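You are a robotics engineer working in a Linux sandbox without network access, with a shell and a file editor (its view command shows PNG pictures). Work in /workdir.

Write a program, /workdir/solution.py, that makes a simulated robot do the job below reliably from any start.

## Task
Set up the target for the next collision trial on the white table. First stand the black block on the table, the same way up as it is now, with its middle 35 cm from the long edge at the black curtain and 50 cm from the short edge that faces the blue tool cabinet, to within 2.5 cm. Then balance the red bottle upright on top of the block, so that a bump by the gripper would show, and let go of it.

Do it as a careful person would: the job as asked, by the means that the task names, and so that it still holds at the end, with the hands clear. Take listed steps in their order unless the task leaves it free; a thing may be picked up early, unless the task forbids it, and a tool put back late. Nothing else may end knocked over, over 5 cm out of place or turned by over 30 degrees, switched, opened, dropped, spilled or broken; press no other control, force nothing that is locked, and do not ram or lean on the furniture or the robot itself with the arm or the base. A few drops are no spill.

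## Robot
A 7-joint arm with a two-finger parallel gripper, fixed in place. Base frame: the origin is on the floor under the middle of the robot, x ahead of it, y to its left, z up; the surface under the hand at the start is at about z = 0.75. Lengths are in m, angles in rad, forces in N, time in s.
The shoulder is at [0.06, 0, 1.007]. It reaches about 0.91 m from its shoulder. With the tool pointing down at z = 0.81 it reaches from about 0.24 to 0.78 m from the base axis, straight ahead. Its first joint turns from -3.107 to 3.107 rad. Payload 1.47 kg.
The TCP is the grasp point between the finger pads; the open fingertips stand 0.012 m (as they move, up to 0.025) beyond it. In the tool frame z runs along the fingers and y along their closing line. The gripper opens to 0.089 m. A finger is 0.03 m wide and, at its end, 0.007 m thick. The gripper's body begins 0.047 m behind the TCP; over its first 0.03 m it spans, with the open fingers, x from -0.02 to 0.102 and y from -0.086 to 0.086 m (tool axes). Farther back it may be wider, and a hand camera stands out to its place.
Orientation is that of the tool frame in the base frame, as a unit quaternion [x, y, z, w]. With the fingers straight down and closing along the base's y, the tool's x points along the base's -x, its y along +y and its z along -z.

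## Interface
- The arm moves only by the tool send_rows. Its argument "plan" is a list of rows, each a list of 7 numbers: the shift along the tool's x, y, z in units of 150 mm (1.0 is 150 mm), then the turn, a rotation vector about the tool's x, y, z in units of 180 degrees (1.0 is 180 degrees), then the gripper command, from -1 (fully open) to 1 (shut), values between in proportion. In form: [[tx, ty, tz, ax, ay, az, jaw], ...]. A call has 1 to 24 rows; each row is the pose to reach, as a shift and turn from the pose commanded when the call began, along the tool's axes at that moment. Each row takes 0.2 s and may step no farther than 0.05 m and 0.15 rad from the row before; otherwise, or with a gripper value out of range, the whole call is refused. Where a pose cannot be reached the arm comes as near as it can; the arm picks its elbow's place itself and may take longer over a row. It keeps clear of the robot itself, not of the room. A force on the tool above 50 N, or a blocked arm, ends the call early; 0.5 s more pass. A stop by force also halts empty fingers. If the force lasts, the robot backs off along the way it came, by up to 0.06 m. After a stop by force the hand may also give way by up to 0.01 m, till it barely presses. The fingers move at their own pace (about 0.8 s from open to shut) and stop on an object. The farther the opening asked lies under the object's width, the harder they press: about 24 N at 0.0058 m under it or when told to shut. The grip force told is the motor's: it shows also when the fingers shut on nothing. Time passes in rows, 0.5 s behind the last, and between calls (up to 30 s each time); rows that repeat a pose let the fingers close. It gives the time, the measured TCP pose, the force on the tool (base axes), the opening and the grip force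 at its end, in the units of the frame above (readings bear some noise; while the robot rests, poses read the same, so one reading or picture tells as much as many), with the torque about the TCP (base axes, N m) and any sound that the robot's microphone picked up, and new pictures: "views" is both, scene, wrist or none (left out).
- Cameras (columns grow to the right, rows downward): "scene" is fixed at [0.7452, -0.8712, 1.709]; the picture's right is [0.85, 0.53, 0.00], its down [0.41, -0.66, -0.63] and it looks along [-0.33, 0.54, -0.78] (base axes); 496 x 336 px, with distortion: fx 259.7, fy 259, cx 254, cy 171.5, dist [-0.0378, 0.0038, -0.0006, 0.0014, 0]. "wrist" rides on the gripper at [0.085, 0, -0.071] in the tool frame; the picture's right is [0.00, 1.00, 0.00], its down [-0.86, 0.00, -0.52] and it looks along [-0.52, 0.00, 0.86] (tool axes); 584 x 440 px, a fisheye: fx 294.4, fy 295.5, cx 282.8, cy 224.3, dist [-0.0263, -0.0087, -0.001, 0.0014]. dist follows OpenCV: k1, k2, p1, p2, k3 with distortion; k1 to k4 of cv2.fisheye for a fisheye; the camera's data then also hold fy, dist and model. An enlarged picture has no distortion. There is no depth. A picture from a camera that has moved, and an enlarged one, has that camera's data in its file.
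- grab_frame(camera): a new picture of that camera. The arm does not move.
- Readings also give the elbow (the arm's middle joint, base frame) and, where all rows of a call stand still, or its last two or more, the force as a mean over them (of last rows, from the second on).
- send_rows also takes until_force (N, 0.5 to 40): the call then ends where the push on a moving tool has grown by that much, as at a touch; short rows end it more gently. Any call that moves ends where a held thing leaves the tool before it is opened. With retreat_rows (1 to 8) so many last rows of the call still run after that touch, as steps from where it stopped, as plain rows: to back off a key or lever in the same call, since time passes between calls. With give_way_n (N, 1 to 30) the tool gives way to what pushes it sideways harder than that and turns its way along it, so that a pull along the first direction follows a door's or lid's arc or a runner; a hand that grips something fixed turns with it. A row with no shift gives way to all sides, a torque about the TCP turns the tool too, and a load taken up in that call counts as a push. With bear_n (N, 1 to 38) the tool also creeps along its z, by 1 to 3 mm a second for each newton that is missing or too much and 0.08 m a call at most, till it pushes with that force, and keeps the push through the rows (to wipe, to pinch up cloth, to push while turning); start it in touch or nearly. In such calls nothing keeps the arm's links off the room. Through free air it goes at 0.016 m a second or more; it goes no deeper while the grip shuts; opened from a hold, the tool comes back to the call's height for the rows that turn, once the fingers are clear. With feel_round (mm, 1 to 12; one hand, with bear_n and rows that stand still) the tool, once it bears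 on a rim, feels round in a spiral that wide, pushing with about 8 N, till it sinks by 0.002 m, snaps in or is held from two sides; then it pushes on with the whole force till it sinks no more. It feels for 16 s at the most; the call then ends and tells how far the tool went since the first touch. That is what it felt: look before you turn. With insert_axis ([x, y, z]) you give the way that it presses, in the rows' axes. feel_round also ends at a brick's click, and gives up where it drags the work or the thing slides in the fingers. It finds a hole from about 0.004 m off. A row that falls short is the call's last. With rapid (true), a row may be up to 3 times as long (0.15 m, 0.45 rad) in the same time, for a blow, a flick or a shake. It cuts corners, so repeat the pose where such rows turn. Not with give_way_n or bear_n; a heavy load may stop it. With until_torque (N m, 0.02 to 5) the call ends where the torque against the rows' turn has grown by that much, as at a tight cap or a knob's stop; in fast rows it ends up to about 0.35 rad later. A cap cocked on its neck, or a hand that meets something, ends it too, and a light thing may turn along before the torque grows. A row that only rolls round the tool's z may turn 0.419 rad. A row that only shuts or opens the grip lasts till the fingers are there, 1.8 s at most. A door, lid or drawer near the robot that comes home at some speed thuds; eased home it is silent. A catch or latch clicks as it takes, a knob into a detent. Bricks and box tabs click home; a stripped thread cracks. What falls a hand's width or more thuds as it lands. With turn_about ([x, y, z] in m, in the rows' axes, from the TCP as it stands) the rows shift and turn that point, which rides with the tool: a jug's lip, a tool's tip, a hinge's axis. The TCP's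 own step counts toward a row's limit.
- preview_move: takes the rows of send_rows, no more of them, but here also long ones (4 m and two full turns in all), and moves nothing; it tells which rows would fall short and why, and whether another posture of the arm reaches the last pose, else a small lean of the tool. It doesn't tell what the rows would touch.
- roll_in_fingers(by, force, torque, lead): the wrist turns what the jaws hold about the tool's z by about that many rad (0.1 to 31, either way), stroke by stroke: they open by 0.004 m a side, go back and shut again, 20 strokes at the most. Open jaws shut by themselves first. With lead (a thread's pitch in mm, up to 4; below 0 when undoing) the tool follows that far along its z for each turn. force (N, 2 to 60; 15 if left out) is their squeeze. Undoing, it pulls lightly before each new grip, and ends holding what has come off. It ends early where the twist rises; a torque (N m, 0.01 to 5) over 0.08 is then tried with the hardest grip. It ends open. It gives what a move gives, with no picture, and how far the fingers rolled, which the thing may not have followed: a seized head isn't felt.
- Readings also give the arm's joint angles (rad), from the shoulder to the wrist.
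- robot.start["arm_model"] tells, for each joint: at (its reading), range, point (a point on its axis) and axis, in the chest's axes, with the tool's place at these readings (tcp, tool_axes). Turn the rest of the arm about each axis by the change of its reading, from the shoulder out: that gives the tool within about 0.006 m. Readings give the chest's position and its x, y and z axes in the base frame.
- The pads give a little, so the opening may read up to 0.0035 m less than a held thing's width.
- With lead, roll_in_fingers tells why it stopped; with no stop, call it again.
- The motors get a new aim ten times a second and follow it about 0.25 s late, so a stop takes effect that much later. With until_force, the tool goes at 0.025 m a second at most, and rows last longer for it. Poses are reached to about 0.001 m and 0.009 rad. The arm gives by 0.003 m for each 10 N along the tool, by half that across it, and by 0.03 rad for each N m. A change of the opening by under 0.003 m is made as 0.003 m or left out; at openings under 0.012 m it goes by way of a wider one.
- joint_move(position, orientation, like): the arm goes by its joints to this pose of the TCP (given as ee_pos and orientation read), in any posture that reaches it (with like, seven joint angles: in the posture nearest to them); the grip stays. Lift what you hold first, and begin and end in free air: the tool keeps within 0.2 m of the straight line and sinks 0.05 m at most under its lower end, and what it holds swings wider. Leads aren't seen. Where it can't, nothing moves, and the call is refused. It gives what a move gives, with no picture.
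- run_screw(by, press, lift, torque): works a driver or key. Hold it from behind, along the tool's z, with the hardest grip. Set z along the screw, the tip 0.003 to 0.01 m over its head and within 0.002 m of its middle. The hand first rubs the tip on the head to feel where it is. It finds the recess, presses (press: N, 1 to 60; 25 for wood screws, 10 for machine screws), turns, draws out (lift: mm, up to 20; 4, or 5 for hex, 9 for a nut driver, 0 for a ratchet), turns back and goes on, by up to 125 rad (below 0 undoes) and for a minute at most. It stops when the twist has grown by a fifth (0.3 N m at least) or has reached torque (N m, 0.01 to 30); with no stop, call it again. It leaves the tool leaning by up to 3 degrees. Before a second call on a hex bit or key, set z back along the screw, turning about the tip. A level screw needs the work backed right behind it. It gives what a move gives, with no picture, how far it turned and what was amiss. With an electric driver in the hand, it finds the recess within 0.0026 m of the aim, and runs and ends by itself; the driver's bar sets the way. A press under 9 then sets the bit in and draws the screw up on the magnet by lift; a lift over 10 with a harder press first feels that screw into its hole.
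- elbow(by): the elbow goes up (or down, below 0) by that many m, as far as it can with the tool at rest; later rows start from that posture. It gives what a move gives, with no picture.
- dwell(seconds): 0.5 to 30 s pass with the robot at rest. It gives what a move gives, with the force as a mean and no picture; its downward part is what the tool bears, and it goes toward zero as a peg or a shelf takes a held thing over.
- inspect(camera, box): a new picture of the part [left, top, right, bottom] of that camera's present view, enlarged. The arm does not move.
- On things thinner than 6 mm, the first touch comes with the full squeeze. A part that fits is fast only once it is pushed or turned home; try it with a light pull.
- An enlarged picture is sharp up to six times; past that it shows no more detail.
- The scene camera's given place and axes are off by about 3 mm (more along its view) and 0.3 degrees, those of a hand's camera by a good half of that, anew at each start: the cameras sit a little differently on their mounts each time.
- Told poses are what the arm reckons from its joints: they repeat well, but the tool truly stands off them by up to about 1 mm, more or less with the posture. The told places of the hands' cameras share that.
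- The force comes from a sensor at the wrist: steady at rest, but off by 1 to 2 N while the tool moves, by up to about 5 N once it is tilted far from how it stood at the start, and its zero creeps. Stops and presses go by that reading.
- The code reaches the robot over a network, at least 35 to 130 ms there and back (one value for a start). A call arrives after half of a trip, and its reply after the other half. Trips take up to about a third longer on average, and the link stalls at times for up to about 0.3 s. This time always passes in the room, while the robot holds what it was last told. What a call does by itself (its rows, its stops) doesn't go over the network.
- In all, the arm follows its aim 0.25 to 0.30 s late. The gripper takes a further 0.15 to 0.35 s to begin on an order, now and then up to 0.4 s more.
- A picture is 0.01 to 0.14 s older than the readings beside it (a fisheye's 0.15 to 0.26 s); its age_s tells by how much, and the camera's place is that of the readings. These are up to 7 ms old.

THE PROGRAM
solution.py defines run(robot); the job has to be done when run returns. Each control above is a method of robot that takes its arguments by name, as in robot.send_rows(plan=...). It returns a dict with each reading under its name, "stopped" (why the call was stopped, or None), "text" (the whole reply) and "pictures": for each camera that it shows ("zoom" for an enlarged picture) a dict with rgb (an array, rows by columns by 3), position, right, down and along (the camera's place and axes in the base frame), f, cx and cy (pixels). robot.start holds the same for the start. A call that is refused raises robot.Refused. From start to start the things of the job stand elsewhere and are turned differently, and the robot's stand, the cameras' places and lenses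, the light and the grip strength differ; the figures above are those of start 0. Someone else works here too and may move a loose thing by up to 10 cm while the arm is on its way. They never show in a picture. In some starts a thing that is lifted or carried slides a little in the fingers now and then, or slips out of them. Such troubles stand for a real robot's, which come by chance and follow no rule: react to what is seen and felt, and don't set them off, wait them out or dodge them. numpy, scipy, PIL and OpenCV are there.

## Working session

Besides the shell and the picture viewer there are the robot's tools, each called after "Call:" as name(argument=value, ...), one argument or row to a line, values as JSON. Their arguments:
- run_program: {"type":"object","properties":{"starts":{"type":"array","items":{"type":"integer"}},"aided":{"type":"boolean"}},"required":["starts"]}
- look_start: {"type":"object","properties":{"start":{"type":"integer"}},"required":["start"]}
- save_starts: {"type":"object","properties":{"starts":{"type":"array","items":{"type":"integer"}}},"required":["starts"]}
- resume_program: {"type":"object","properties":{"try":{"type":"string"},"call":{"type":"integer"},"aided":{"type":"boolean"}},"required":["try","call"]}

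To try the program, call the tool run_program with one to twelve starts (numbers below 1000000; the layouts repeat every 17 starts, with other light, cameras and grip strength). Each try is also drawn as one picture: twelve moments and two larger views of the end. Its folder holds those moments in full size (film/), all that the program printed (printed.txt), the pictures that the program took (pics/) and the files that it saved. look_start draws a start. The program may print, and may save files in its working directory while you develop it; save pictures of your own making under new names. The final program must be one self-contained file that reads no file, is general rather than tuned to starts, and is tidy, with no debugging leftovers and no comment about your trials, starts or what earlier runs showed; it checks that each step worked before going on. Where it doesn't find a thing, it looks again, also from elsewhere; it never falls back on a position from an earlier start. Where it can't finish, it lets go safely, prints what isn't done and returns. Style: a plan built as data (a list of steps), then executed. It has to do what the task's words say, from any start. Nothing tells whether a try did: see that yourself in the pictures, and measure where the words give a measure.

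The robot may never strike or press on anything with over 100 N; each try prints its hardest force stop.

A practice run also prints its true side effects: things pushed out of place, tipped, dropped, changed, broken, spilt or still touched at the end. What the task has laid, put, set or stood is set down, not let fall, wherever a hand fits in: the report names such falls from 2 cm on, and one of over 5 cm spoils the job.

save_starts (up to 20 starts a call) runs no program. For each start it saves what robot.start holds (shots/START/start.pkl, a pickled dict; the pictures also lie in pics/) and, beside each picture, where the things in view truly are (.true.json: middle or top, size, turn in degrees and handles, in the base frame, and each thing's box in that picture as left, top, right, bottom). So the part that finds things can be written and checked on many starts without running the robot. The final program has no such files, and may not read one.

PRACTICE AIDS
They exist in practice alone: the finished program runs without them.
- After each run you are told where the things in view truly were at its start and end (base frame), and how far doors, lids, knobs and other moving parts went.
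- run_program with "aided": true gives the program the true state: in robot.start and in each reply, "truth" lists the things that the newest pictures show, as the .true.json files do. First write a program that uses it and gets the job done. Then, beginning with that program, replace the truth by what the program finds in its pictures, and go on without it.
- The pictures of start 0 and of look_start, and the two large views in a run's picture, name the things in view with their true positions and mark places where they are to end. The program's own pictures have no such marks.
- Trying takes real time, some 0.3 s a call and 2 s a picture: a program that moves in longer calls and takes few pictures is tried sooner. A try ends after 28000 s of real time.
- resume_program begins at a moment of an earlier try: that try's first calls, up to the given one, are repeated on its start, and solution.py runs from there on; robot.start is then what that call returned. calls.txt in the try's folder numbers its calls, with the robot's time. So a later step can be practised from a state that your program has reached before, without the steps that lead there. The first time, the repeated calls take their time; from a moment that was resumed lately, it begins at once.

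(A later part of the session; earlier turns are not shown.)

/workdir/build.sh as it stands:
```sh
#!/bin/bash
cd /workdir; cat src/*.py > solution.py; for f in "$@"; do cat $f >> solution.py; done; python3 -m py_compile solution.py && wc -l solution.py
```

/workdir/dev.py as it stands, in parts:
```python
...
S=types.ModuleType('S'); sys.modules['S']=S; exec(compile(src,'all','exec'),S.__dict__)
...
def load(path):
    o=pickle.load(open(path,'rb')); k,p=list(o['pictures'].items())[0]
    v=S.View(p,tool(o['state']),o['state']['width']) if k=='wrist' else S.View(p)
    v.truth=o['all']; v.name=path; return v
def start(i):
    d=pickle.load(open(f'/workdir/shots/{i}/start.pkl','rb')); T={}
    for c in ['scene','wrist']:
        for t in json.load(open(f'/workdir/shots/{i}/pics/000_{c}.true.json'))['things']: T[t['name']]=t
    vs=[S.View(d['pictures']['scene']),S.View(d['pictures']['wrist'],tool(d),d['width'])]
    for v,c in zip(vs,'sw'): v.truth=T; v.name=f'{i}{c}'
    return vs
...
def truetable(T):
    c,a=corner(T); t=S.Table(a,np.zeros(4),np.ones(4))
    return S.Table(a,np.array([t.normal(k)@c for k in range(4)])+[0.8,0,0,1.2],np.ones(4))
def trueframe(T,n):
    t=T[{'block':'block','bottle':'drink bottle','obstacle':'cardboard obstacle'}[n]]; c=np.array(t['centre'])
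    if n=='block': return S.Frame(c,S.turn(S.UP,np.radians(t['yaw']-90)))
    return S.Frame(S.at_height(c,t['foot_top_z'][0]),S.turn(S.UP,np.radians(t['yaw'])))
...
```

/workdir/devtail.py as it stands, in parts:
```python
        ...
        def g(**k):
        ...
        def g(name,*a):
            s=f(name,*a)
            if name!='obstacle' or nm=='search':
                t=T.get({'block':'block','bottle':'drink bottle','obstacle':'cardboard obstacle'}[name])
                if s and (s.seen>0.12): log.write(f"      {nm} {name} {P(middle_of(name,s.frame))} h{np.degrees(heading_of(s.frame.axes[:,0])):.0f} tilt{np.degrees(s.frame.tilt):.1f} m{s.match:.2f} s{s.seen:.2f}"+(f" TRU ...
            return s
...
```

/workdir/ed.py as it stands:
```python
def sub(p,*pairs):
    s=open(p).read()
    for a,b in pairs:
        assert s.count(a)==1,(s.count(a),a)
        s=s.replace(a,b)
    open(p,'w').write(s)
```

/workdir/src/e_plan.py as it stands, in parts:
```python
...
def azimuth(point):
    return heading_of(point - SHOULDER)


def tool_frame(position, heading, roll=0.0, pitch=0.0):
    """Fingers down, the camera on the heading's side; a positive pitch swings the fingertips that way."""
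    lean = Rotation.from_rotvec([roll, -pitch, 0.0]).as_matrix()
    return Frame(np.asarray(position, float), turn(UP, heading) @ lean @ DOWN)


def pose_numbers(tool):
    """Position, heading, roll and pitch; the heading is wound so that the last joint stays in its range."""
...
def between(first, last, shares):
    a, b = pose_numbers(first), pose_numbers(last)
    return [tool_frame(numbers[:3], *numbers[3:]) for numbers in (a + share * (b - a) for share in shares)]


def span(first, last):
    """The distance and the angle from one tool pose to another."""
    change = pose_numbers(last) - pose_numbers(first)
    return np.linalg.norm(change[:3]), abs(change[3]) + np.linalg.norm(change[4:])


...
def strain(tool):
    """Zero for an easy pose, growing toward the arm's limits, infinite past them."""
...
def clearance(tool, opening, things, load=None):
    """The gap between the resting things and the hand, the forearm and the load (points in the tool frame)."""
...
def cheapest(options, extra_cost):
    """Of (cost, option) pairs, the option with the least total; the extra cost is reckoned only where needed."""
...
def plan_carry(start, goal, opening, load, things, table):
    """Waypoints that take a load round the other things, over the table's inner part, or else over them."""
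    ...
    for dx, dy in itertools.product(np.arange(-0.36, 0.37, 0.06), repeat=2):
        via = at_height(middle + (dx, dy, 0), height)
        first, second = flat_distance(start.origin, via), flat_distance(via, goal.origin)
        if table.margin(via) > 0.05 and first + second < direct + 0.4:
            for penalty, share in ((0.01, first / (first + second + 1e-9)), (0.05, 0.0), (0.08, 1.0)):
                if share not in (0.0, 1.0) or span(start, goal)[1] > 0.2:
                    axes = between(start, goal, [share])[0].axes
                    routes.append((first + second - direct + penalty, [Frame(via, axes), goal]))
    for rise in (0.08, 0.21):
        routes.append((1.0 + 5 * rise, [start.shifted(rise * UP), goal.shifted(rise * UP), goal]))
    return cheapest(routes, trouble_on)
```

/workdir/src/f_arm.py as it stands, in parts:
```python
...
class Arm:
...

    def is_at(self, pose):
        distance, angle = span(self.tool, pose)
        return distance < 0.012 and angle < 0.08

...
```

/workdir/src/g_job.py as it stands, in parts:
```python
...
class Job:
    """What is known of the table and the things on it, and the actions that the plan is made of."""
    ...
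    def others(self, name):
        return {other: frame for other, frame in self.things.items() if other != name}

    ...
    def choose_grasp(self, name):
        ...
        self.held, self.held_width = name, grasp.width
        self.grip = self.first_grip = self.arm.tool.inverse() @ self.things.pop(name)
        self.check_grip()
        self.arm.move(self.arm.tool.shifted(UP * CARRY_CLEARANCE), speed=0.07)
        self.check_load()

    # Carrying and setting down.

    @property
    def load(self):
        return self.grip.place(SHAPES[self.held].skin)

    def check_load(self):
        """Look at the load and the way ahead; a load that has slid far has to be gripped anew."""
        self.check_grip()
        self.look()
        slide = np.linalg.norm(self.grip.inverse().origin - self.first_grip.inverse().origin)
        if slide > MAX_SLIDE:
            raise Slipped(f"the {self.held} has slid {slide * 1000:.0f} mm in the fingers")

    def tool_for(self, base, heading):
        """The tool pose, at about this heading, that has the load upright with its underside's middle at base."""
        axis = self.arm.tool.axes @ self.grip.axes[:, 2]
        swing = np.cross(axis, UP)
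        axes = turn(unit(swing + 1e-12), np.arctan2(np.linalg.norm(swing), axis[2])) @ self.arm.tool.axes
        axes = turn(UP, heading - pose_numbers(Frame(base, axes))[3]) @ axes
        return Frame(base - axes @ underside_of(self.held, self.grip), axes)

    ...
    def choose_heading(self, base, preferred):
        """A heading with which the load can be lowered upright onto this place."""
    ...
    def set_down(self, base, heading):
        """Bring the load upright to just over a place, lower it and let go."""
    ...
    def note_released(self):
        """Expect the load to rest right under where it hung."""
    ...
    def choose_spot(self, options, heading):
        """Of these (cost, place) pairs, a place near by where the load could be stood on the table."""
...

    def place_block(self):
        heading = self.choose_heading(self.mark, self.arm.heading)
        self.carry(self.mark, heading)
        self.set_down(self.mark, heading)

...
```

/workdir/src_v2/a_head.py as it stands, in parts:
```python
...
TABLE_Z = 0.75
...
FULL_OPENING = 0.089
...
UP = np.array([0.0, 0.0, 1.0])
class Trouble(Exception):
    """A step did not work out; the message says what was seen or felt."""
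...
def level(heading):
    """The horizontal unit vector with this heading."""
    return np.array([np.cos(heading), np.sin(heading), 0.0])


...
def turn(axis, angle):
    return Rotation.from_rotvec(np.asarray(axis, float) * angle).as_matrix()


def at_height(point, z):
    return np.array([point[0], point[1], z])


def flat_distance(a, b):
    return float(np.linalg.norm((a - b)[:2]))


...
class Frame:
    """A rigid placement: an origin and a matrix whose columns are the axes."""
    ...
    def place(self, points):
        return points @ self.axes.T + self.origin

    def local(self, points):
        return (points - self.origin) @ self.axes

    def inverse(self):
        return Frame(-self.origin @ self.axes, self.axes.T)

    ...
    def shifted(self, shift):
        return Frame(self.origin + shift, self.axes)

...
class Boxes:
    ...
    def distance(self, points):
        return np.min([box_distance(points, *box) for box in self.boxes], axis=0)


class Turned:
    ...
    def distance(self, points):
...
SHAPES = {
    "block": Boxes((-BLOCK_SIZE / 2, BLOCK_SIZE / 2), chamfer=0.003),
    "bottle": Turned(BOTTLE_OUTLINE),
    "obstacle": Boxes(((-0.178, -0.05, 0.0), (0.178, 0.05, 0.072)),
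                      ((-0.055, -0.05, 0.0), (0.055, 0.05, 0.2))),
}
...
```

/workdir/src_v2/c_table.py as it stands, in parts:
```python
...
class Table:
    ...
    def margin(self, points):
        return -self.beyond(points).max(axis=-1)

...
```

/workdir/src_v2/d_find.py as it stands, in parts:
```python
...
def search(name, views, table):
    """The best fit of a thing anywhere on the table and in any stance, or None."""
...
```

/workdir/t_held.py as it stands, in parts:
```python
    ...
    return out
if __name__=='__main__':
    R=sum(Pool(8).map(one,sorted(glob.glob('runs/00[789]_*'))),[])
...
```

Call:
run_program(
  starts=[0,2,5,6,7,8,13,15],
  aided=true,
)

```text
start 0: the program ran to its end; ended at 276 s after 192 calls; force stops 0; side effects: none; picture: runs/014_start0/film.png
truly, at the start (base frame, m): block middle [0.362, -0.383, 0.788], turned 92.0 degrees; white table top [0.485, -0.05, 0.75], turned 90.0 degrees; drink bottle middle [0.347, 0.341, 0.867], turned -174.0 degrees; cardboard obstacle middle [0.331, -0.012, 0.85], turned 92.0 degrees
truly, at the end (base frame, m): block middle [0.548, 0.052, 0.788], turned 91.0 degrees; white table top [0.485, -0.05, 0.75], turned 90.0 degrees; drink bottle middle [0.547, 0.053, 0.943], turned -174.0 degrees; drink bottle cap middle [0.547, 0.053, 1.053], turned -174.0 degrees; cardboard flap middle [0.329, 0.111, 0.814], turned to -0.0 degrees (shut 0.0, open 150.0); cardboard obstacle middle [0.331, -0.012, 0.85], turned 92.0 degrees
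truly, parts that move: cardboard flap turns from 0 (shut) to 150 (open) degrees: -0 at the start, -0 to -0 on the way, -0 at the end; depth camera turns from 5 (shut) to -20 (open) degrees: 5 at the start, 5 to 5 on the way, 5 at the end
[14.8] SHOVE survey block [ 0.089 -0.046  0.   ]
[14.8] SHOVE survey bottle [0.096 0.028 0.   ]
[24.6] SHOVE approach block [-0.029 -0.025  0.   ]
[29.1] Could not pick up the block: the block is not where it was a moment ago.
[51.2] Could not stand the block on its mark: the block has slid 38 mm in the fingers.
[80.2] Could not stand the block on its mark: the block has slid 36 mm in the fingers.
[124.1] SHOVE placed block [-0.04  -0.005  0.   ]
[132.2] SHOVE approach bottle [-0.002  0.057  0.   ]
[135.6] Could not pick up the bottle: the bottle is not where it was a moment ago.
[153.8] Could not bring the bottle to the block: the block is 42 mm from its mark.
[186.9] Could not pick up the block: the block has slid 30 mm in the fingers.
[275.4] Done: the block stands 3 mm from its mark, the bottle 1 mm from the block's middle.

start 2: the program ran to its end; ended at 220 s after 156 calls; force stops 0; side effects: none; picture: runs/014_start2/film.png
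truly, at the start (base frame, m): block middle [0.082, -0.41, 0.788], turned 47.0 degrees; white table top [0.414, -0.414, 0.75], turned 45.0 degrees; drink bottle middle [0.518, 0.011, 0.867], turned 96.0 degrees; cardboard obstacle middle [0.305, -0.206, 0.85], turned 46.0 degrees; cardboard flap middle [0.39, -0.118, 0.814], turned to -0.0 degrees (shut 0.0, open 150.0); drink bottle cap middle [0.518, 0.011, 0.978], turned 96.0 degrees
truly, at the end (base frame, m): block middle [0.533, -0.386, 0.788], turned 47.0 degrees; white table top [0.414, -0.414, 0.75], turned 45.0 degrees; drink bottle middle [0.534, -0.386, 0.943], turned 96.0 degrees; drink bottle cap middle [0.534, -0.386, 1.053], turned 96.0 degrees; cardboard obstacle middle [0.305, -0.206, 0.85], turned 46.0 degrees; cardboard flap middle [0.39, -0.118, 0.814], turned to -0.0 degrees (shut 0.0, open 150.0)
truly, parts that move: cardboard flap turns from 0 (shut) to 150 (open) degrees: -0 at the start, -0 to -0 on the way, -0 at the end; depth camera turns from 5 (shut) to -20 (open) degrees: 5 at the start, 5 to 5 on the way, 5 at the end
[10.2] SHOVE survey block [ 0.056 -0.083  0.   ]
[10.2] SHOVE survey bottle [ 0.089 -0.045  0.   ]
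[19.1] SHOVE approach block [ 0.021 -0.04   0.   ]
[22.6] Could not pick up the block: the block is not where it was a moment ago.
[69.9] SHOVE placed block [-0.094 -0.02   0.   ]
[77.5] SHOVE approach bottle [-0.002 -0.059  0.   ]
[80.7] Could not pick up the bottle: the bottle is not where it was a moment ago.
[99.2] Could not bring the bottle to the block: the block is 97 mm from its mark.
[131.9] Could not pick up the block: the block has slid 33 mm in the fingers.
[219.4] Done: the block stands 3 mm from its mark, the bottle 2 mm from the block's middle.

start 5: the program ran to its end; ended at 192 s after 139 calls; force stops 0; side effects: none; picture: runs/014_start5/film.png
truly, at the start (base frame, m): block middle [0.124, -0.359, 0.788], turned 47.0 degrees; white table top [0.307, -0.449, 0.75], turned 45.0 degrees; drink bottle middle [0.52, -0.05, 0.867], turned 148.0 degrees; cardboard obstacle middle [0.321, -0.218, 0.85], turned 46.0 degrees; cardboard flap middle [0.406, -0.13, 0.814], turned to -0.0 degrees (shut 0.0, open 150.0)
truly, at the end (base frame, m): block middle [0.427, -0.422, 0.788], turned 47.0 degrees; white table top [0.307, -0.449, 0.75], turned 45.0 degrees; drink bottle middle [0.429, -0.421, 0.943], turned 148.0 degrees; drink bottle cap middle [0.429, -0.421, 1.053], turned 148.0 degrees; cardboard obstacle middle [0.321, -0.218, 0.85], turned 46.0 degrees
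truly, parts that move: cardboard flap turns from 0 (shut) to 150 (open) degrees: -0 at the start, -0 to -0 on the way, -0 at the end; depth camera turns from 5 (shut) to -20 (open) degrees: 5 at the start, 5 to 5 on the way, 5 at the end
[12.8] SHOVE survey block [-0.06 -0.08  0.  ]
[12.8] SHOVE survey bottle [0.019 0.098 0.   ]
[21.7] SHOVE approach block [ 0.029 -0.06   0.   ]
[25.1] Could not pick up the block: the block is not where it was a moment ago.
[66.4] SHOVE placed block [-0.02   0.084  0.   ]
[75.5] SHOVE approach bottle [-0.036  0.02   0.   ]
[78.5] Could not pick up the bottle: the bottle is not where it was a moment ago.
[96.1] Could not bring the bottle to the block: the block is 88 mm from its mark.
[192.3] Done: the block stands 2 mm from its mark, the bottle 2 mm from the block's middle.

start 6: the program ran to its end; ended at 243 s after 166 calls; force stops 0; side effects: none; picture: runs/014_start6/film.png
truly, at the start (base frame, m): block middle [0.424, -0.466, 0.788], turned 92.0 degrees; white table top [0.535, 0.0, 0.75], turned 90.0 degrees; drink bottle middle [0.315, 0.556, 0.867], turned -41.0 degrees; cardboard obstacle middle [0.381, 0.105, 0.85], turned 92.0 degrees
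truly, at the end (base frame, m): block middle [0.603, 0.1, 0.788], turned 91.0 degrees; white table top [0.535, 0.0, 0.75], turned 90.0 degrees; drink bottle middle [0.605, 0.102, 0.943], turned -41.0 degrees; drink bottle cap middle [0.605, 0.102, 1.053], turned -41.0 degrees; cardboard obstacle middle [0.381, 0.105, 0.85], turned 92.0 degrees; cardboard flap middle [0.379, 0.228, 0.814], turned to -0.0 degrees (shut 0.0, open 150.0)
truly, parts that move: cardboard flap turns from 0 (shut) to 150 (open) degrees: -0 at the start, -0 to -0 on the way, -0 at the end; depth camera turns from 5 (shut) to -20 (open) degrees: 5 at the start, 5 to 5 on the way, 5 at the end
[14.5] SHOVE survey block [0.099 0.013 0.   ]
[14.5] SHOVE survey bottle [ 0.058 -0.081  0.   ]
[24.3] SHOVE approach block [0.009 0.063 0.   ]
[27.9] Could not pick up the block: the block is not where it was a moment ago.
[78.9] SHOVE placed block [-0.042 -0.019  0.   ]
[87.2] SHOVE approach bottle [-0.031 -0.016  0.   ]
[90.5] Could not pick up the bottle: the bottle is not where it was a moment ago.
[119.0] Could not bring the bottle to the block: the block is 45 mm from its mark.
[242.4] Done: the block stands 3 mm from its mark, the bottle 4 mm from the block's middle.

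start 7: the program ran to its end; ended at 202 s after 138 calls; force stops 0; side effects: none; picture: runs/014_start7/film.png
truly, at the start (base frame, m): block middle [0.506, -0.368, 0.788], turned 92.0 degrees; white table top [0.485, 0.0, 0.75], turned 90.0 degrees; drink bottle middle [0.536, 0.382, 0.867], turned -93.0 degrees; cardboard obstacle middle [0.364, 0.074, 0.85], turned 91.0 degrees; cardboard flap middle [0.362, 0.197, 0.814], turned to -0.0 degrees (shut 0.0, open 150.0)
truly, at the end (base frame, m): block middle [0.552, 0.104, 0.788], turned 92.0 degrees; white table top [0.485, 0.0, 0.75], turned 90.0 degrees; drink bottle middle [0.554, 0.105, 0.943], turned -93.0 degrees; drink bottle cap middle [0.554, 0.105, 1.053], turned -93.0 degrees; cardboard obstacle middle [0.364, 0.074, 0.85], turned 91.0 degrees; cardboard flap middle [0.362, 0.197, 0.814], turned to -0.0 degrees (shut 0.0, open 150.0)
truly, parts that move: cardboard flap turns from 0 (shut) to 150 (open) degrees: -0 at the start, -0 to -0 on the way, -0 at the end
[14.6] SHOVE survey block [0.08  0.061 0.   ]
[14.6] SHOVE survey bottle [-0.046  0.089  0.   ]
[24.6] SHOVE approach block [0.035 0.029 0.   ]
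[28.1] Could not pick up the block: the block is not where it was a moment ago.
[77.0] SHOVE placed block [0.031 0.089 0.   ]
[86.0] SHOVE approach bottle [0.026 0.073 0.   ]
[89.4] Could not pick up the bottle: the bottle is not where it was a moment ago.
[108.4] Could not bring the bottle to the block: the block is 96 mm from its mark.
[201.7] Done: the block stands 2 mm from its mark, the bottle 2 mm from the block's middle.

start 8: the program ran to its end; ended at 249 s after 171 calls; force stops 0; side effects: none; picture: runs/014_start8/film.png
truly, at the start (base frame, m): block middle [-0.018, -0.774, 0.788], turned 47.0 degrees; white table top [0.308, -0.449, 0.75], turned 45.0 degrees; drink bottle middle [0.504, -0.261, 0.867], turned 72.0 degrees; cardboard obstacle middle [0.199, -0.339, 0.85], turned 46.0 degrees
truly, at the end (base frame, m): block middle [0.431, -0.422, 0.788], turned 2.0 degrees; white table top [0.308, -0.449, 0.75], turned 45.0 degrees; drink bottle middle [0.428, -0.425, 0.943], turned 71.0 degrees; drink bottle cap middle [0.428, -0.425, 1.053], turned 71.0 degrees; cardboard flap middle [0.284, -0.251, 0.814], turned to -0.0 degrees (shut 0.0, open 150.0); cardboard obstacle middle [0.199, -0.339, 0.85], turned 46.0 degrees
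truly, parts that move: cardboard flap turns from 0 (shut) to 150 (open) degrees: -0 at the start, -0 to -0 on the way, -0 at the end; left table drawer slides from 0 (shut) to 330 (open) mm: 0 at the start, 0 to 0 on the way, 0 at the end
[13.2] SHOVE survey block [0.038 0.093 0.   ]
[13.2] SHOVE survey bottle [0.012 0.099 0.   ]
[29.6] SHOVE approach block [ 0.056 -0.05   0.   ]
[33.6] Could not pick up the block: the block is not where it was a moment ago.
[94.4] SHOVE placed block [ 0.043 -0.071  0.   ]
[102.8] SHOVE approach bottle [-0.044 -0.005  0.   ]
[105.9] Could not pick up the bottle: the bottle is not where it was a moment ago.
[127.2] Could not bring the bottle to the block: the block is 82 mm from its mark.
[248.6] Done: the block stands 2 mm from its mark, the bottle 4 mm from the block's middle.

start 13: the program ran to its end; ended at 208 s after 142 calls; force stops 0; side effects: none; picture: runs/014_start13/film.png
truly, at the start (base frame, m): block middle [0.469, -0.504, 0.788], turned 92.0 degrees; white table top [0.585, 0.0, 0.75], turned 90.0 degrees; drink bottle middle [0.446, 0.488, 0.867], turned -172.0 degrees; cardboard flap middle [0.429, 0.036, 0.814], turned to -0.0 degrees (shut 0.0, open 150.0); cardboard obstacle middle [0.431, -0.087, 0.85], turned 92.0 degrees
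truly, at the end (base frame, m): block middle [0.651, 0.103, 0.788], turned 93.0 degrees; white table top [0.585, 0.0, 0.75], turned 90.0 degrees; drink bottle middle [0.652, 0.105, 0.943], turned -172.0 degrees; drink bottle cap middle [0.652, 0.105, 1.053], turned -172.0 degrees; cardboard flap middle [0.429, 0.036, 0.814], turned to -0.0 degrees (shut 0.0, open 150.0); cardboard obstacle middle [0.431, -0.087, 0.85], turned 92.0 degrees
truly, parts that move: cardboard flap turns from 0 (shut) to 150 (open) degrees: -0 at the start, -0 to -0 on the way, -0 at the end; left table drawer slides from 0 (shut) to 330 (open) mm: 0 at the start, 0 to 0 on the way, 0 at the end; right table drawer slides from 0 (shut) to 330 (open) mm: 0 at the start, 0 to 0 on the way, 0 at the end; depth camera turns from 5 (shut) to -20 (open) degrees: 5 at the start, 5 to 5 on the way, 5 at the end
[14.8] SHOVE survey block [0.044 0.09  0.   ]
[14.8] SHOVE survey bottle [0.099 0.017 0.   ]
[24.5] SHOVE approach block [0.072 0.046 0.   ]
[28.1] Could not pick up the block: the block is not where it was a moment ago.
[79.8] SHOVE placed block [0.061 0.    0.   ]
[87.5] SHOVE approach bottle [0.045 0.017 0.   ]
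[90.7] Could not pick up the bottle: the bottle is not where it was a moment ago.
[108.8] Could not bring the bottle to the block: the block is 58 mm from its mark.
[208.2] Done: the block stands 4 mm from its mark, the bottle 4 mm from the block's middle.

start 15: the program ran to its end; ended at 232 s after 169 calls; force stops 0; side effects: none; picture: runs/014_start15/film.png
truly, at the start (base frame, m): block middle [0.176, -0.436, 0.788], turned 47.0 degrees; white table top [0.378, -0.449, 0.75], turned 45.0 degrees; drink bottle middle [0.605, -0.168, 0.867], turned -12.0 degrees; drink bottle cap middle [0.605, -0.168, 0.978], turned -12.0 degrees; cardboard flap middle [0.469, -0.137, 0.814], turned to -0.0 degrees (shut 0.0, open 150.0); cardboard obstacle middle [0.384, -0.226, 0.85], turned 46.0 degrees; depth camera middle [0.394, 0.175, 0.783], turned to 5.0 degrees (shut 5.0, open -20.0)
truly, at the end (base frame, m): block middle [0.497, -0.427, 0.788], turned 47.0 degrees; white table top [0.378, -0.449, 0.75], turned 45.0 degrees; drink bottle middle [0.501, -0.425, 0.943], turned 17.0 degrees; drink bottle cap middle [0.501, -0.425, 1.053], turned 17.0 degrees; cardboard obstacle middle [0.384, -0.226, 0.85], turned 46.0 degrees; cardboard flap middle [0.469, -0.137, 0.814], turned to -0.0 degrees (shut 0.0, open 150.0)
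truly, parts that move: cardboard flap turns from 0 (shut) to 150 (open) degrees: -0 at the start, -0 to -0 on the way, -0 at the end; depth camera turns from 5 (shut) to -20 (open) degrees: 5 at the start, 5 to 5 on the way, 5 at the end
[11.3] SHOVE survey block [ 0.064 -0.077  0.   ]
[11.3] SHOVE survey bottle [ 0.097 -0.026  0.   ]
[20.4] SHOVE approach block [0.012 0.034 0.   ]
[23.9] Could not pick up the block: the block is not where it was a moment ago.
[67.1] SHOVE placed block [-0.043  0.019  0.   ]
[74.5] SHOVE approach bottle [0.021 0.025 0.   ]
[77.6] Could not pick up the bottle: the bottle is not where it was a moment ago.
[95.0] Could not bring the bottle to the block: the block is 46 mm from its mark.
[127.0] Could not pick up the block: the block has slid 44 mm in the fingers.
[151.8] Could not stand the block on its mark: the block has slid 49 mm in the fingers.
[231.7] Done: the block stands 5 mm from its mark, the bottle 4 mm from the block's middle.
```

```bash
cd /workdir && python3 - <<'E'
import glob,re
for d in sorted(glob.glob('runs/01[34]_*')):
    zb=[];zc=[]
    for l in open(d+'/log.txt'):
        m=re.search(r'refit_held (\w+) \[([^\]]*)\].*?TRUE \[([^\]]*)\]',l)
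        if m:
            z=float(m.group(3).split(',')[2]); (zb if m.group(1)=='block' else zc).append(z)
    print(d, 'block max lift %.3f'%(max(zb)-0.788), 'bottle lifts', sorted({round(z-0.867,2) for z in zc}))
E
```

```text
runs/013_start102 block max lift 0.036 bottle lifts [0.04, 0.1]
runs/013_start103 block max lift 0.036 bottle lifts [0.04, 0.1]
runs/013_start104 block max lift 0.034 bottle lifts [0.03, 0.04, 0.1]
runs/013_start105 block max lift 0.038 bottle lifts [0.04, 0.1]
runs/013_start106 block max lift 0.042 bottle lifts [0.04, 0.1]
runs/013_start107 block max lift 0.039 bottle lifts [0.04, 0.1]
runs/013_start108 block max lift 0.036 bottle lifts [0.04, 0.1]
runs/013_start109 block max lift 0.037 bottle lifts [0.04, 0.1]
runs/013_start110 block max lift 0.043 bottle lifts [0.04, 0.1]
runs/013_start111 block max lift 0.037 bottle lifts [0.04, 0.1]
runs/013_start113 block max lift 0.036 bottle lifts [0.04, 0.1]
runs/013_start114 block max lift 0.039 bottle lifts [0.04, 0.1]
runs/014_start0 block max lift 0.035 bottle lifts [0.03, 0.04, 0.1]
runs/014_start13 block max lift 0.036 bottle lifts [0.04, 0.1]
runs/014_start15 block max lift 0.037 bottle lifts [0.04, 0.05, 0.1]
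runs/014_start2 block max lift 0.036 bottle lifts [0.04, 0.1]
runs/014_start5 block max lift 0.036 bottle lifts [0.04, 0.1]
runs/014_start6 block max lift 0.038 bottle lifts [0.04, 0.1]
runs/014_start7 block max lift 0.035 bottle lifts [0.04, 0.1]
runs/014_start8 block max lift 0.115 bottle lifts [0.04, 0.1]
```

View /workdir/runs/014_start8/film.png

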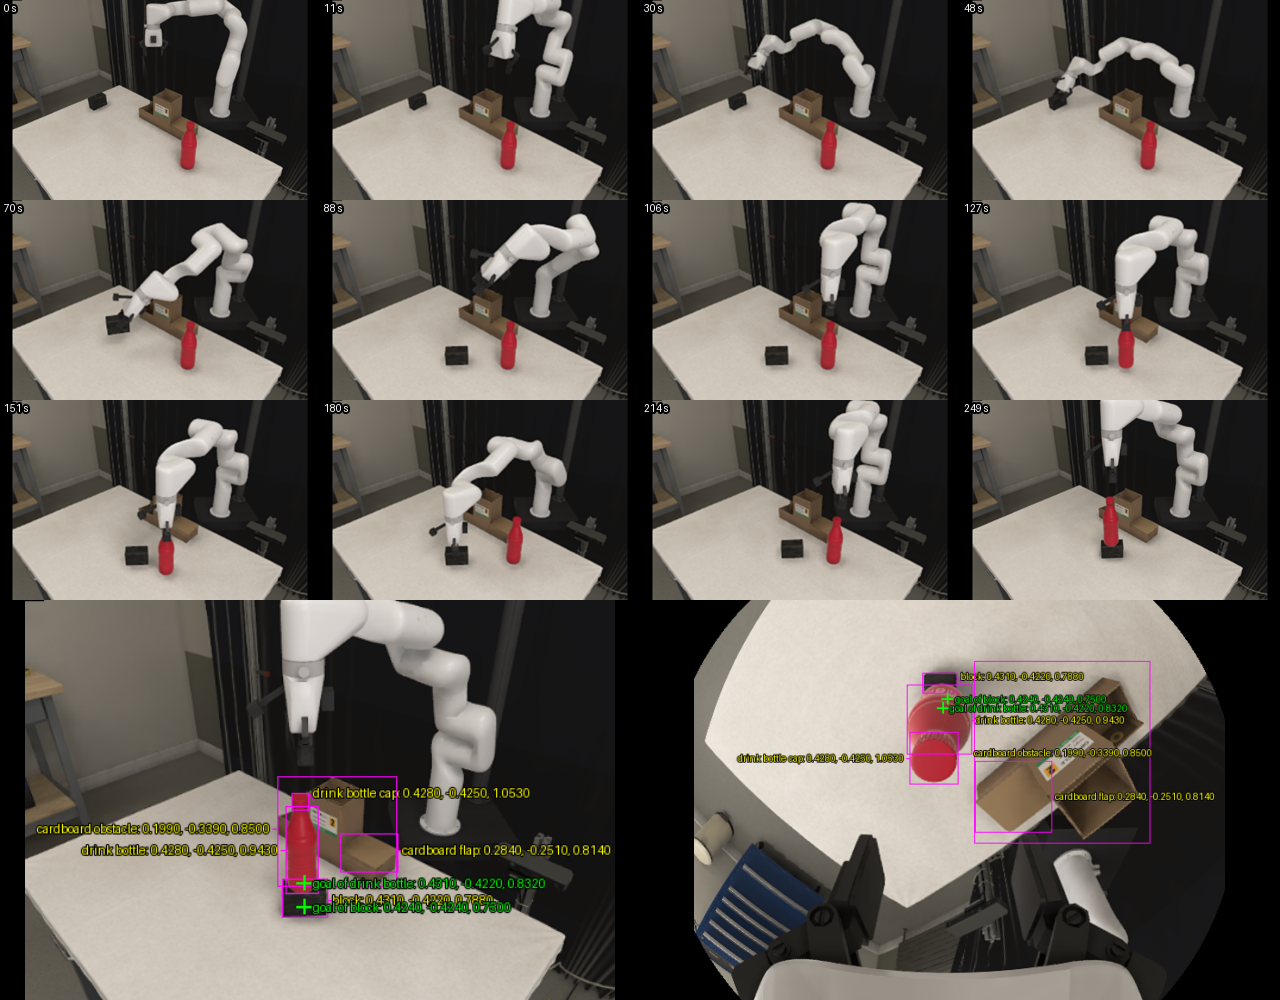

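```bash
cd /workdir && awk '/t4[0-9]\.|t5[0-9]\.|t6[0-9]\.|t7[0-9]\.|t8[0-5]\./ || /refit_held block/' runs/014_start8/log.txt | cut -c1-170 | head -50; grep MARK runs/014_start8/log.txt
```

```text
  #28 t40.6 send_rows 6 [-0.1095, -0.688, 0.9272] w0.0887 F[-0.5, -0.3, -0.6] q[-2.0, 0.7, 0.1, 1.3, 0.8, 1.0, -1.7] el1.1921 
  #30 t42.2 send_rows 1 [-0.1092, -0.6881, 0.9271] w0.0809 F[-0.5, -0.4, -0.5] q[-2.0, 0.7, 0.1, 1.3, 0.8, 1.0, -1.7] el1.1921 
  #31 t44.0 send_rows 6 [-0.0652, -0.7286, 0.8616] w0.0809 F[-0.5, -0.6, -0.4] q[-2.0, 0.9, 0.1, 1.2, 0.8, 0.9, -1.7] el1.1531 
  #33 t45.4 send_rows 3 [-0.057, -0.7356, 0.8501] w0.0809 F[-0.4, -0.6, -0.6] q[-1.9, 0.9, 0.1, 1.2, 0.8, 0.9, -1.6] el1.144 
  #34 t48.4 send_rows 12 [-0.0293, -0.7619, 0.8103] w0.0809 F[-0.7, -0.4, -0.3] q[-1.9, 1.1, 0.1, 1.1, 0.8, 0.8, -1.6] el1.106 
  #36 t50.5 send_rows 1 [-0.0297, -0.7617, 0.81] w0.0507 F[-0.5, 0.1, -0.5] q[-1.9, 1.1, 0.1, 1.1, 0.8, 0.8, -1.6] el1.106 
  #37 t52.3 send_rows 6 [-0.0297, -0.7615, 0.8443] w0.0507 F[-0.7, -0.5, -3.4] q[-1.9, 1.0, 0.1, 1.1, 0.8, 0.8, -1.6] el1.123 
      refit_held block [-0.016, -0.773, 0.814] h137 tilt0.2 m1.00 s0.74 TRUE [-0.018, -0.773, 0.822] tilt0
  #39 t57.0 send_rows 7 [-0.0295, -0.7616, 0.9247] w0.0507 F[-0.6, -0.2, -3.2] q[-1.9, 0.9, 0.1, 1.0, 0.8, 1.0, -1.5] el1.149 
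      refit_held block [-0.015, -0.774, 0.895] h137 tilt0.2 m1.00 s0.74 TRUE [-0.018, -0.773, 0.903] tilt0
  #41 t60.9 send_rows 9 [0.0925, -0.7265, 0.9254] w0.0507 F[-0.6, -0.4, -3.1] q[-1.7, 0.6, 0.1, 1.5, 0.9, 0.6, -1.4] el1.217 
      refit_held block [0.105, -0.74, 0.897] h128 tilt0.4 m1.00 s0.72 TRUE [0.103, -0.74, 0.903] tilt0
  #43 t64.2 send_rows 9 [0.2169, -0.6848, 0.9247] w0.0507 F[-0.8, -0.3, -3.7] q[-1.4, 0.5, 0.0, 1.8, 0.8, 0.2, -1.0] el1.2411 
      refit_held block [0.227, -0.701, 0.895] h119 tilt0.4 m1.00 s0.74 TRUE [0.225, -0.699, 0.903] tilt0
  #45 t67.0 send_rows 8 [0.3109, -0.6318, 0.9243] w0.0507 F[-0.6, 0.0, -3.7] q[-0.8, 0.5, -0.3, 1.9, 0.7, 0.0, -0.5] el1.2489 
      refit_held block [0.319, -0.65, 0.895] h110 tilt0.1 m1.00 s0.73 TRUE [0.317, -0.648, 0.902] tilt0
  #47 t69.6 send_rows 8 [0.3811, -0.5631, 0.9245] w0.0507 F[-0.8, -0.3, -3.9] q[-0.1, 0.5, -0.9, 2.0, 0.6, 0.1, 0.0] el1.2399 
      refit_held block [0.386, -0.583, 0.895] h102 tilt0.2 m1.00 s0.74 TRUE [0.385, -0.58, 0.902] tilt0
  #49 t71.8 send_rows 6 [0.4274, -0.5179, 0.9241] w0.0507 F[-0.5, -0.2, -4.0] q[0.2, 0.7, -1.1, 2.0, 0.6, 0.2, 0.3] el1.2163 
      refit_held block [0.43, -0.538, 0.895] h97 tilt0.1 m1.00 s0.74 TRUE [0.429, -0.535, 0.902] tilt0
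  #51 t74.1 send_rows 7 [0.4736, -0.4745, 0.852] w0.0507 F[-0.9, 0.1, -3.7] q[0.3, 0.9, -1.1, 2.0, 0.7, 0.2, 0.5] el1.1599 
      refit_held block [0.475, -0.494, 0.822] h92 tilt0.2 m1.00 s0.74 TRUE [0.474, -0.491, 0.83] tilt0
  #53 t76.2 send_rows 6 [0.4745, -0.4741, 0.8256] w0.0507 F[-0.8, -0.1, -3.6] q[0.2, 1.0, -1.0, 2.0, 0.7, 0.2, 0.5] el1.146 
  #54 t78.9 send_rows 15 [0.4742, -0.4741, 0.81] w0.0507 F[-0.7, 0.0, -3.6] q[0.2, 1.0, -1.0, 2.0, 0.7, 0.1, 0.5] el1.1389 stopped in row 11: the force on the tool change
  #55 t80.1 send_rows 1 [0.4743, -0.4743, 0.8103] w0.0571 F[-0.8, 0.0, -1.1] q[0.2, 1.0, -1.0, 2.0, 0.7, 0.1, 0.5] el1.1389 
  #56 t81.1 dwell 0 [0.4742, -0.4743, 0.81] w0.0571 F[-0.7, 0.0, -1.1] q[0.2, 1.0, -1.0, 2.0, 0.7, 0.1, 0.5] el1.1389 
  #57 t82.6 send_rows 1 [0.4742, -0.4743, 0.8101] w0.0813 F[-0.8, 0.0, -1.1] q[0.2, 1.0, -1.0, 2.0, 0.7, 0.1, 0.5] el1.1389 
  #58 t84.8 send_rows 8 [0.4727, -0.4262, 0.8611] w0.0813 F[-0.6, -0.1, -1.1] q[0.5, 0.9, -1.2, 2.1, 0.6, 0.2, 0.6] el1.1651 
      refit_held block [0.477, -0.492, 0.822] h91 tilt0.0 m0.98 s0.57 TRUE [0.476, -0.491, 0.822] tilt0
      refit_held block [0.432, -0.424, 0.822] h91 tilt0.0 m0.98 s0.59 TRUE [0.431, -0.423, 0.824] tilt0
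MARK [0.432, -0.423, 0.75] sup [0.06, 0.49, 2.223, 0.462] blue [np.float64(0.0), np.float64(0.126), np.float64(0.0), np.float64(0.009)]
```

```bash
cd /workdir && cat > t_route.py <<'E'
from dev import *
import time
from multiprocessing import Pool
G={0:(0.55,0.05),3:(0.55,0.05),10:(0.55,0.05),12:(0.55,0.05),1:(0.6,0.1),6:(0.6,0.1),11:(0.6,0.1),7:(0.55,0.1),13:(0.65,0.1),16:(0.55,0),2:(0.531,-0.389),4:(0.46,-0.389),14:(0.46,-0.389),5:(0.424,-0.424),8:(0.424,-0.424),9:(0.495,-0.353),15:(0.495,-0.424)}
TR={}
for d in sorted(glob.glob('runs/01[34]_*')+glob.glob('runs/00[6-9]_*')):
    k=int(d.split('start')[1])%17; ps=sorted(glob.glob(d+'/p*.pkl'))
    if k in TR or len(ps)<6: continue
    T=pickle.load(open(ps[4],'rb'))['all']
    if all(n in T for n in('block','drink bottle','cardboard obstacle','white table')): TR[k]=T
class FakeArm(S.Arm):
    def __init__(s): s.t=None
    tool=property(lambda s:s.t)
def one(a):
    k,seed=a; rng=np.random.default_rng(seed); T=TR[k]
    job=S.Job.__new__(S.Job); job.arm=FakeArm(); job.table=truetable(T); job.mark=np.array([*G[k],0.75]); job.held=None
    job.things={n:trueframe(T,n) for n in('block','bottle')}
    o=T['cardboard obstacle']; job.things['obstacle']=S.Frame(S.at_height(o['centre'],0.75),S.turn(S.UP,np.radians(o['yaw'])))
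    if seed:
        for _ in range(50):
            f=job.things['block'].shifted(S.level(rng.uniform(0,7))*rng.uniform(0.03,0.1))
            if job.table.margin(f.origin)>0.06 and all(S.SHAPES[o].distance(g.local(f.place(S.SHAPES['block'].skin))).min()>0.01 for o,g in job.others('block').items()): job.things['block']=f; break
    try: g=job.choose_grasp('block')
    except S.Trouble: return k,seed,'nograsp',0
    job.held,job.held_width='block',g.width; job.grip=g.tool.inverse()@job.things.pop('block'); job.arm.t=g.tool.shifted(S.UP*0.035)
    try: h=job.choose_heading(job.mark,job.arm.heading)
    except S.Trouble: return k,seed,'noheading',0
    goal=job.tool_for(job.mark+S.UP*0.035,h); top=0
    for _ in range(25):
        if job.arm.is_at(goal): break
        r=S.plan_carry(job.arm.t,goal,g.width,job.load,job.things,job.table)
        if r is None: return k,seed,'noroute',0
        d,an=S.span(job.arm.t,r[0]); job.arm.t=S.between(job.arm.t,r[0],[1/np.ceil(max(d/0.17,an/1.0))])[0]
        top=max(top,job.arm.t.origin[2]-goal.origin[2])
    return k,seed,'rise' if top>0.02 else 'low',round(float(S.pose_numbers(g.tool)[5]),2)
if __name__=='__main__':
    ks=[int(a) for a in sys.argv[2:]] or sorted(TR); n=int(sys.argv[1])
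    with Pool(os.cpu_count()) as p: R=p.map(one,[(k,s) for k in ks for s in range(n)],1)
    for k in ks: print(k,' '.join(f'{r[2]}({r[3]})' for r in R if r[0]==k))
E
nproc; time timeout 560 python3 t_route.py 6 8 5 2 15
```

```text
2
8 rise(0.75) low(-0.0) low(0.25) low(0.45) low(0.45) rise(0.75)
5 low(-0.0) nograsp(0) low(-0.0) low(-0.0) low(-0.0) low(-0.6)
2 low(-0.0) low(-0.0) low(-0.0) low(-0.0) low(-0.0) low(-0.0)
15 low(-0.0) low(-0.0) low(-0.0) low(-0.0) low(-0.0) low(-0.0)
real	0m19.613s
user	0m36.068s
sys	0m0.216s
```

```bash
cd /workdir && python3 - <<'E'
from ed import sub
sub('src/e_plan.py',
('''    for rise in (0.08, 0.21):
        routes.append((1.0 + 5 * rise, [start.shifted(rise * UP), goal.shifted(rise * UP), goal]))
    return cheapest(routes, trouble_on)
''','''    lifted = [(5 * rise, [start.shifted(rise * UP), goal.shifted(rise * UP), goal]) for rise in (0.08, 0.21)]
    return cheapest(routes, trouble_on) or cheapest(lifted, trouble_on)
'''))
E
time timeout 570 python3 t_route.py 12
```

```text
0 low(-0.0) low(-0.0) low(-0.0) low(-0.0) low(-0.0) low(-0.0) low(-0.0) low(-0.0) low(-0.0) low(-0.0) low(-0.0) low(-0.0)
1 low(-0.0) low(-0.0) low(-0.0) low(-0.0) low(-0.0) low(-0.0) low(-0.0) low(-0.0) low(-0.0) low(-0.0) low(-0.0) low(-0.0)
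2 low(-0.0) low(-0.0) low(-0.0) low(-0.0) low(-0.0) low(-0.0) low(-0.0) low(-0.0) low(-0.0) low(-0.0) low(-0.0) low(-0.0)
3 low(-0.0) low(-0.0) low(-0.0) low(-0.0) low(-0.0) low(-0.0) low(-0.0) low(-0.0) low(-0.0) low(-0.0) low(-0.0) low(-0.0)
4 low(-0.0) low(-0.0) low(-0.0) low(0.0) nograsp(0) low(-0.0) low(-0.0) low(-0.0) low(-0.0) low(-0.0) low(-0.0) low(-0.0)
5 low(-0.0) nograsp(0) low(-0.0) low(-0.0) low(-0.0) low(-0.6) low(-0.0) low(-0.0) low(0.0) low(-0.0) low(0.0) low(-0.0)
6 low(-0.0) low(-0.0) low(-0.0) low(-0.0) low(-0.0) low(-0.0) low(-0.0) low(-0.0) low(-0.0) low(-0.0) low(-0.0) low(-0.0)
7 low(-0.0) low(-0.0) low(-0.0) low(-0.0) low(-0.0) low(-0.0) low(-0.0) low(-0.0) low(-0.0) low(-0.0) low(-0.0) low(-0.0)
8 rise(0.75) low(-0.0) low(0.25) low(0.45) low(0.45) rise(0.75) rise(0.75) rise(0.75) low(0.25) rise(0.75) low(0.45) low(0.25)
9 low(-0.0) low(-0.0) low(-0.0) low(-0.0) low(-0.0) low(-0.0) low(-0.0) low(-0.0) low(-0.0) low(-0.0) low(-0.0) low(-0.0)
10 low(-0.0) low(-0.0) low(-0.0) low(-0.0) low(0.25) low(0.45) low(-0.0) low(0.25) low(-0.0) low(0.25) low(-0.0) low(-0.0)
11 low(-0.0) low(-0.0) low(-0.0) low(-0.0) low(-0.0) low(-0.0) low(-0.0) low(-0.0) low(-0.0) low(-0.0) low(-0.0) low(-0.0)
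12 low(-0.0) low(-0.0) low(-0.0) low(-0.0) low(-0.0) low(-0.0) low(-0.0) low(-0.0) low(-0.0) low(-0.0) low(-0.0) rise(0.6)
13 low(-0.0) low(-0.0) low(-0.0) low(-0.0) low(-0.0) low(-0.0) low(-0.0) low(0.25) low(-0.0) low(-0.0) low(-0.0) low(-0.0)
14 low(-0.0) low(-0.0) low(-0.0) nograsp(0) low(0.0) low(-0.0) low(-0.0) low(-0.0) low(-0.0) low(-0.0) nograsp(0) low(-0.0)
15 low(-0.0) low(-0.0) low(-0.0) low(-0.0) low(-0.0) low(-0.0) low(-0.0) low(-0.0) low(-0.0) low(-0.0) low(-0.0) low(-0.0)
16 low(-0.0) low(-0.0) low(-0.0) low(-0.0) low(-0.0) low(-0.0) low(-0.0) low(-0.0) low(-0.0) low(-0.0) low(-0.0) low(-0.0)
real	1m31.290s
user	2m57.647s
sys	0m0.143s
```

```bash
cd /workdir && python3 - <<'E'
from ed import sub
sub('src/g_job.py',
('''    def place_block(self):
        heading = self.choose_heading(self.mark, self.arm.heading)
''','''    def spot_for_regrip(self):
        """A place near by at which the held block could be gripped from straight above."""
        here = at_height(self.arm.tool.origin, TABLE_Z)
        spots = [here + (dx, dy, 0) for dx, dy in itertools.product(np.arange(-0.2, 0.21, 0.05), repeat=2)]
        return self.choose_spot([(0.5 * flat_distance(spot, self.mark), spot) for spot in spots
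                                 if strain(tool_frame(spot + UP * 0.06, azimuth(spot))) == 0
                                 and clearance(tool_frame(spot + UP * 0.04, self.arm.heading), FULL_OPENING,
                                               self.things) > 0.03], self.arm.heading)

    def place_block(self):
        """Stand the block on its mark. A hand that had to lean far to reach it takes a new grip on the way."""
        if self.arm.lean > 0.5:
            spot, heading = self.spot_for_regrip(), self.arm.heading
            self.carry(spot, heading)
            self.set_down(spot, heading)
            self.pick("block")
        heading = self.choose_heading(self.mark, self.arm.heading)
'''))
sub('src/f_arm.py',
('''    def is_at(self, pose):''','''    @property
    def lean(self):
        return float(np.linalg.norm(pose_numbers(self.tool)[4:]))

    def is_at(self, pose):'''))
sub('t_route.py',
('''    try: g=job.choose_grasp('block')
    except S.Trouble: return k,seed,'nograsp',0
    job.held,job.held_width='block',g.width; job.grip=g.tool.inverse()@job.things.pop('block'); job.arm.t=g.tool.shifted(S.UP*0.035)
    try: h=job.choose_heading(job.mark,job.arm.heading)
    except S.Trouble: return k,seed,'noheading',0
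    goal=job.tool_for(job.mark+S.UP*0.035,h); top=0
    for _ in range(25):
        if job.arm.is_at(goal): break
        r=S.plan_carry(job.arm.t,goal,g.width,job.load,job.things,job.table)
        if r is None: return k,seed,'noroute',0
        d,an=S.span(job.arm.t,r[0]); job.arm.t=S.between(job.arm.t,r[0],[1/np.ceil(max(d/0.17,an/1.0))])[0]
        top=max(top,job.arm.t.origin[2]-goal.origin[2])
    return k,seed,'rise' if top>0.02 else 'low',round(float(S.pose_numbers(g.tool)[5]),2)
''','''    top=[0]; note=[]
    def pick():
        g=job.choose_grasp('block'); note.append(round(float(S.pose_numbers(g.tool)[5]),2))
        job.held,job.held_width='block',g.width; job.grip=g.tool.inverse()@job.things.pop('block'); job.arm.t=g.tool.shifted(S.UP*0.035)
    def carry(base,h):
        goal=job.tool_for(base+S.UP*0.035,h)
        for _ in range(25):
            if job.arm.is_at(goal): return
            r=S.plan_carry(job.arm.t,goal,job.held_width,job.load,job.things,job.table)
            if r is None: raise S.Trouble('noroute')
            d,an=S.span(job.arm.t,r[0]); job.arm.t=S.between(job.arm.t,r[0],[1/np.ceil(max(d/0.17,an/1.0))])[0]
            top[0]=max(top[0],job.arm.t.origin[2]-goal.origin[2])
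        raise S.Trouble('endless')
    try:
        pick()
        if job.arm.lean>0.5:
            sp=job.spot_for_regrip(); note.append(sp[:2].round(2).tolist()); carry(sp,job.arm.heading); job.note_released(); pick()
        carry(job.mark,job.choose_heading(job.mark,job.arm.heading))
    except S.Trouble as e: return k,seed,'FAIL '+str(e)[:20],note
    return k,seed,'RISE' if top[0]>0.02 else '',note
'''))
E
time timeout 570 python3 t_route.py 24 8 12 5 10 | sed -e 's/(\[-\?0.0\])/./g'
```

```text
8 ([0.75, [0.02, -0.66], -0.0]) . ([0.25]) ([0.45]) ([0.45]) ([0.75, [0.09, -0.67], -0.0]) ([0.75, [-0.02, -0.65], -0.0]) ([0.75, [0.05, -0.65], -0.0]) ([0.25]) ([0.75, [0.07, -0.67], -0.0]) ([0.45]) ([0.25]) . ([0.75, [0.06, -0.63], -0.0]) ([0.75, [0.07, -0.64], -0.0]) FAIL no grasp on the bloc([]) ([0.75, [-0.02, -0.66], -0.0]) ([0.75, [0.06, -0.68], -0.0]) ([0.75, [-0.05, -0.64], -0.0]) ([0.6, [-0.06, -0.66], -0.0]) ([0.25]) ([0.75, [0.07, -0.67], -0.0]) ([0.6, [-0.02, -0.64], -0.0]) FAIL no grasp on the bloc([])
12 . . . . . . . . . . . ([0.6, [0.33, -0.5], -0.0]) . . . . . . . . ([0.6, [0.33, -0.5], -0.0]) . . .
5 . FAIL no grasp on the bloc([]) . . . ([-0.6, [0.25, -0.47], -0.0]) . . . . . . . . FAIL no grasp on the bloc([]) . . FAIL no grasp on the bloc([]) . . . . . .
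10 . . . . ([0.25]) ([0.45]) . ([0.25]) . ([0.25]) . . . ([0.45]) ([0.25]) . . ([0.25]) . . . ([0.45]) . ([0.45])
real	0m58.048s
user	1m51.437s
sys	0m0.170s
```

```bash
cd /workdir && ./build.sh devtail.py
```

```text
1495 solution.py
```

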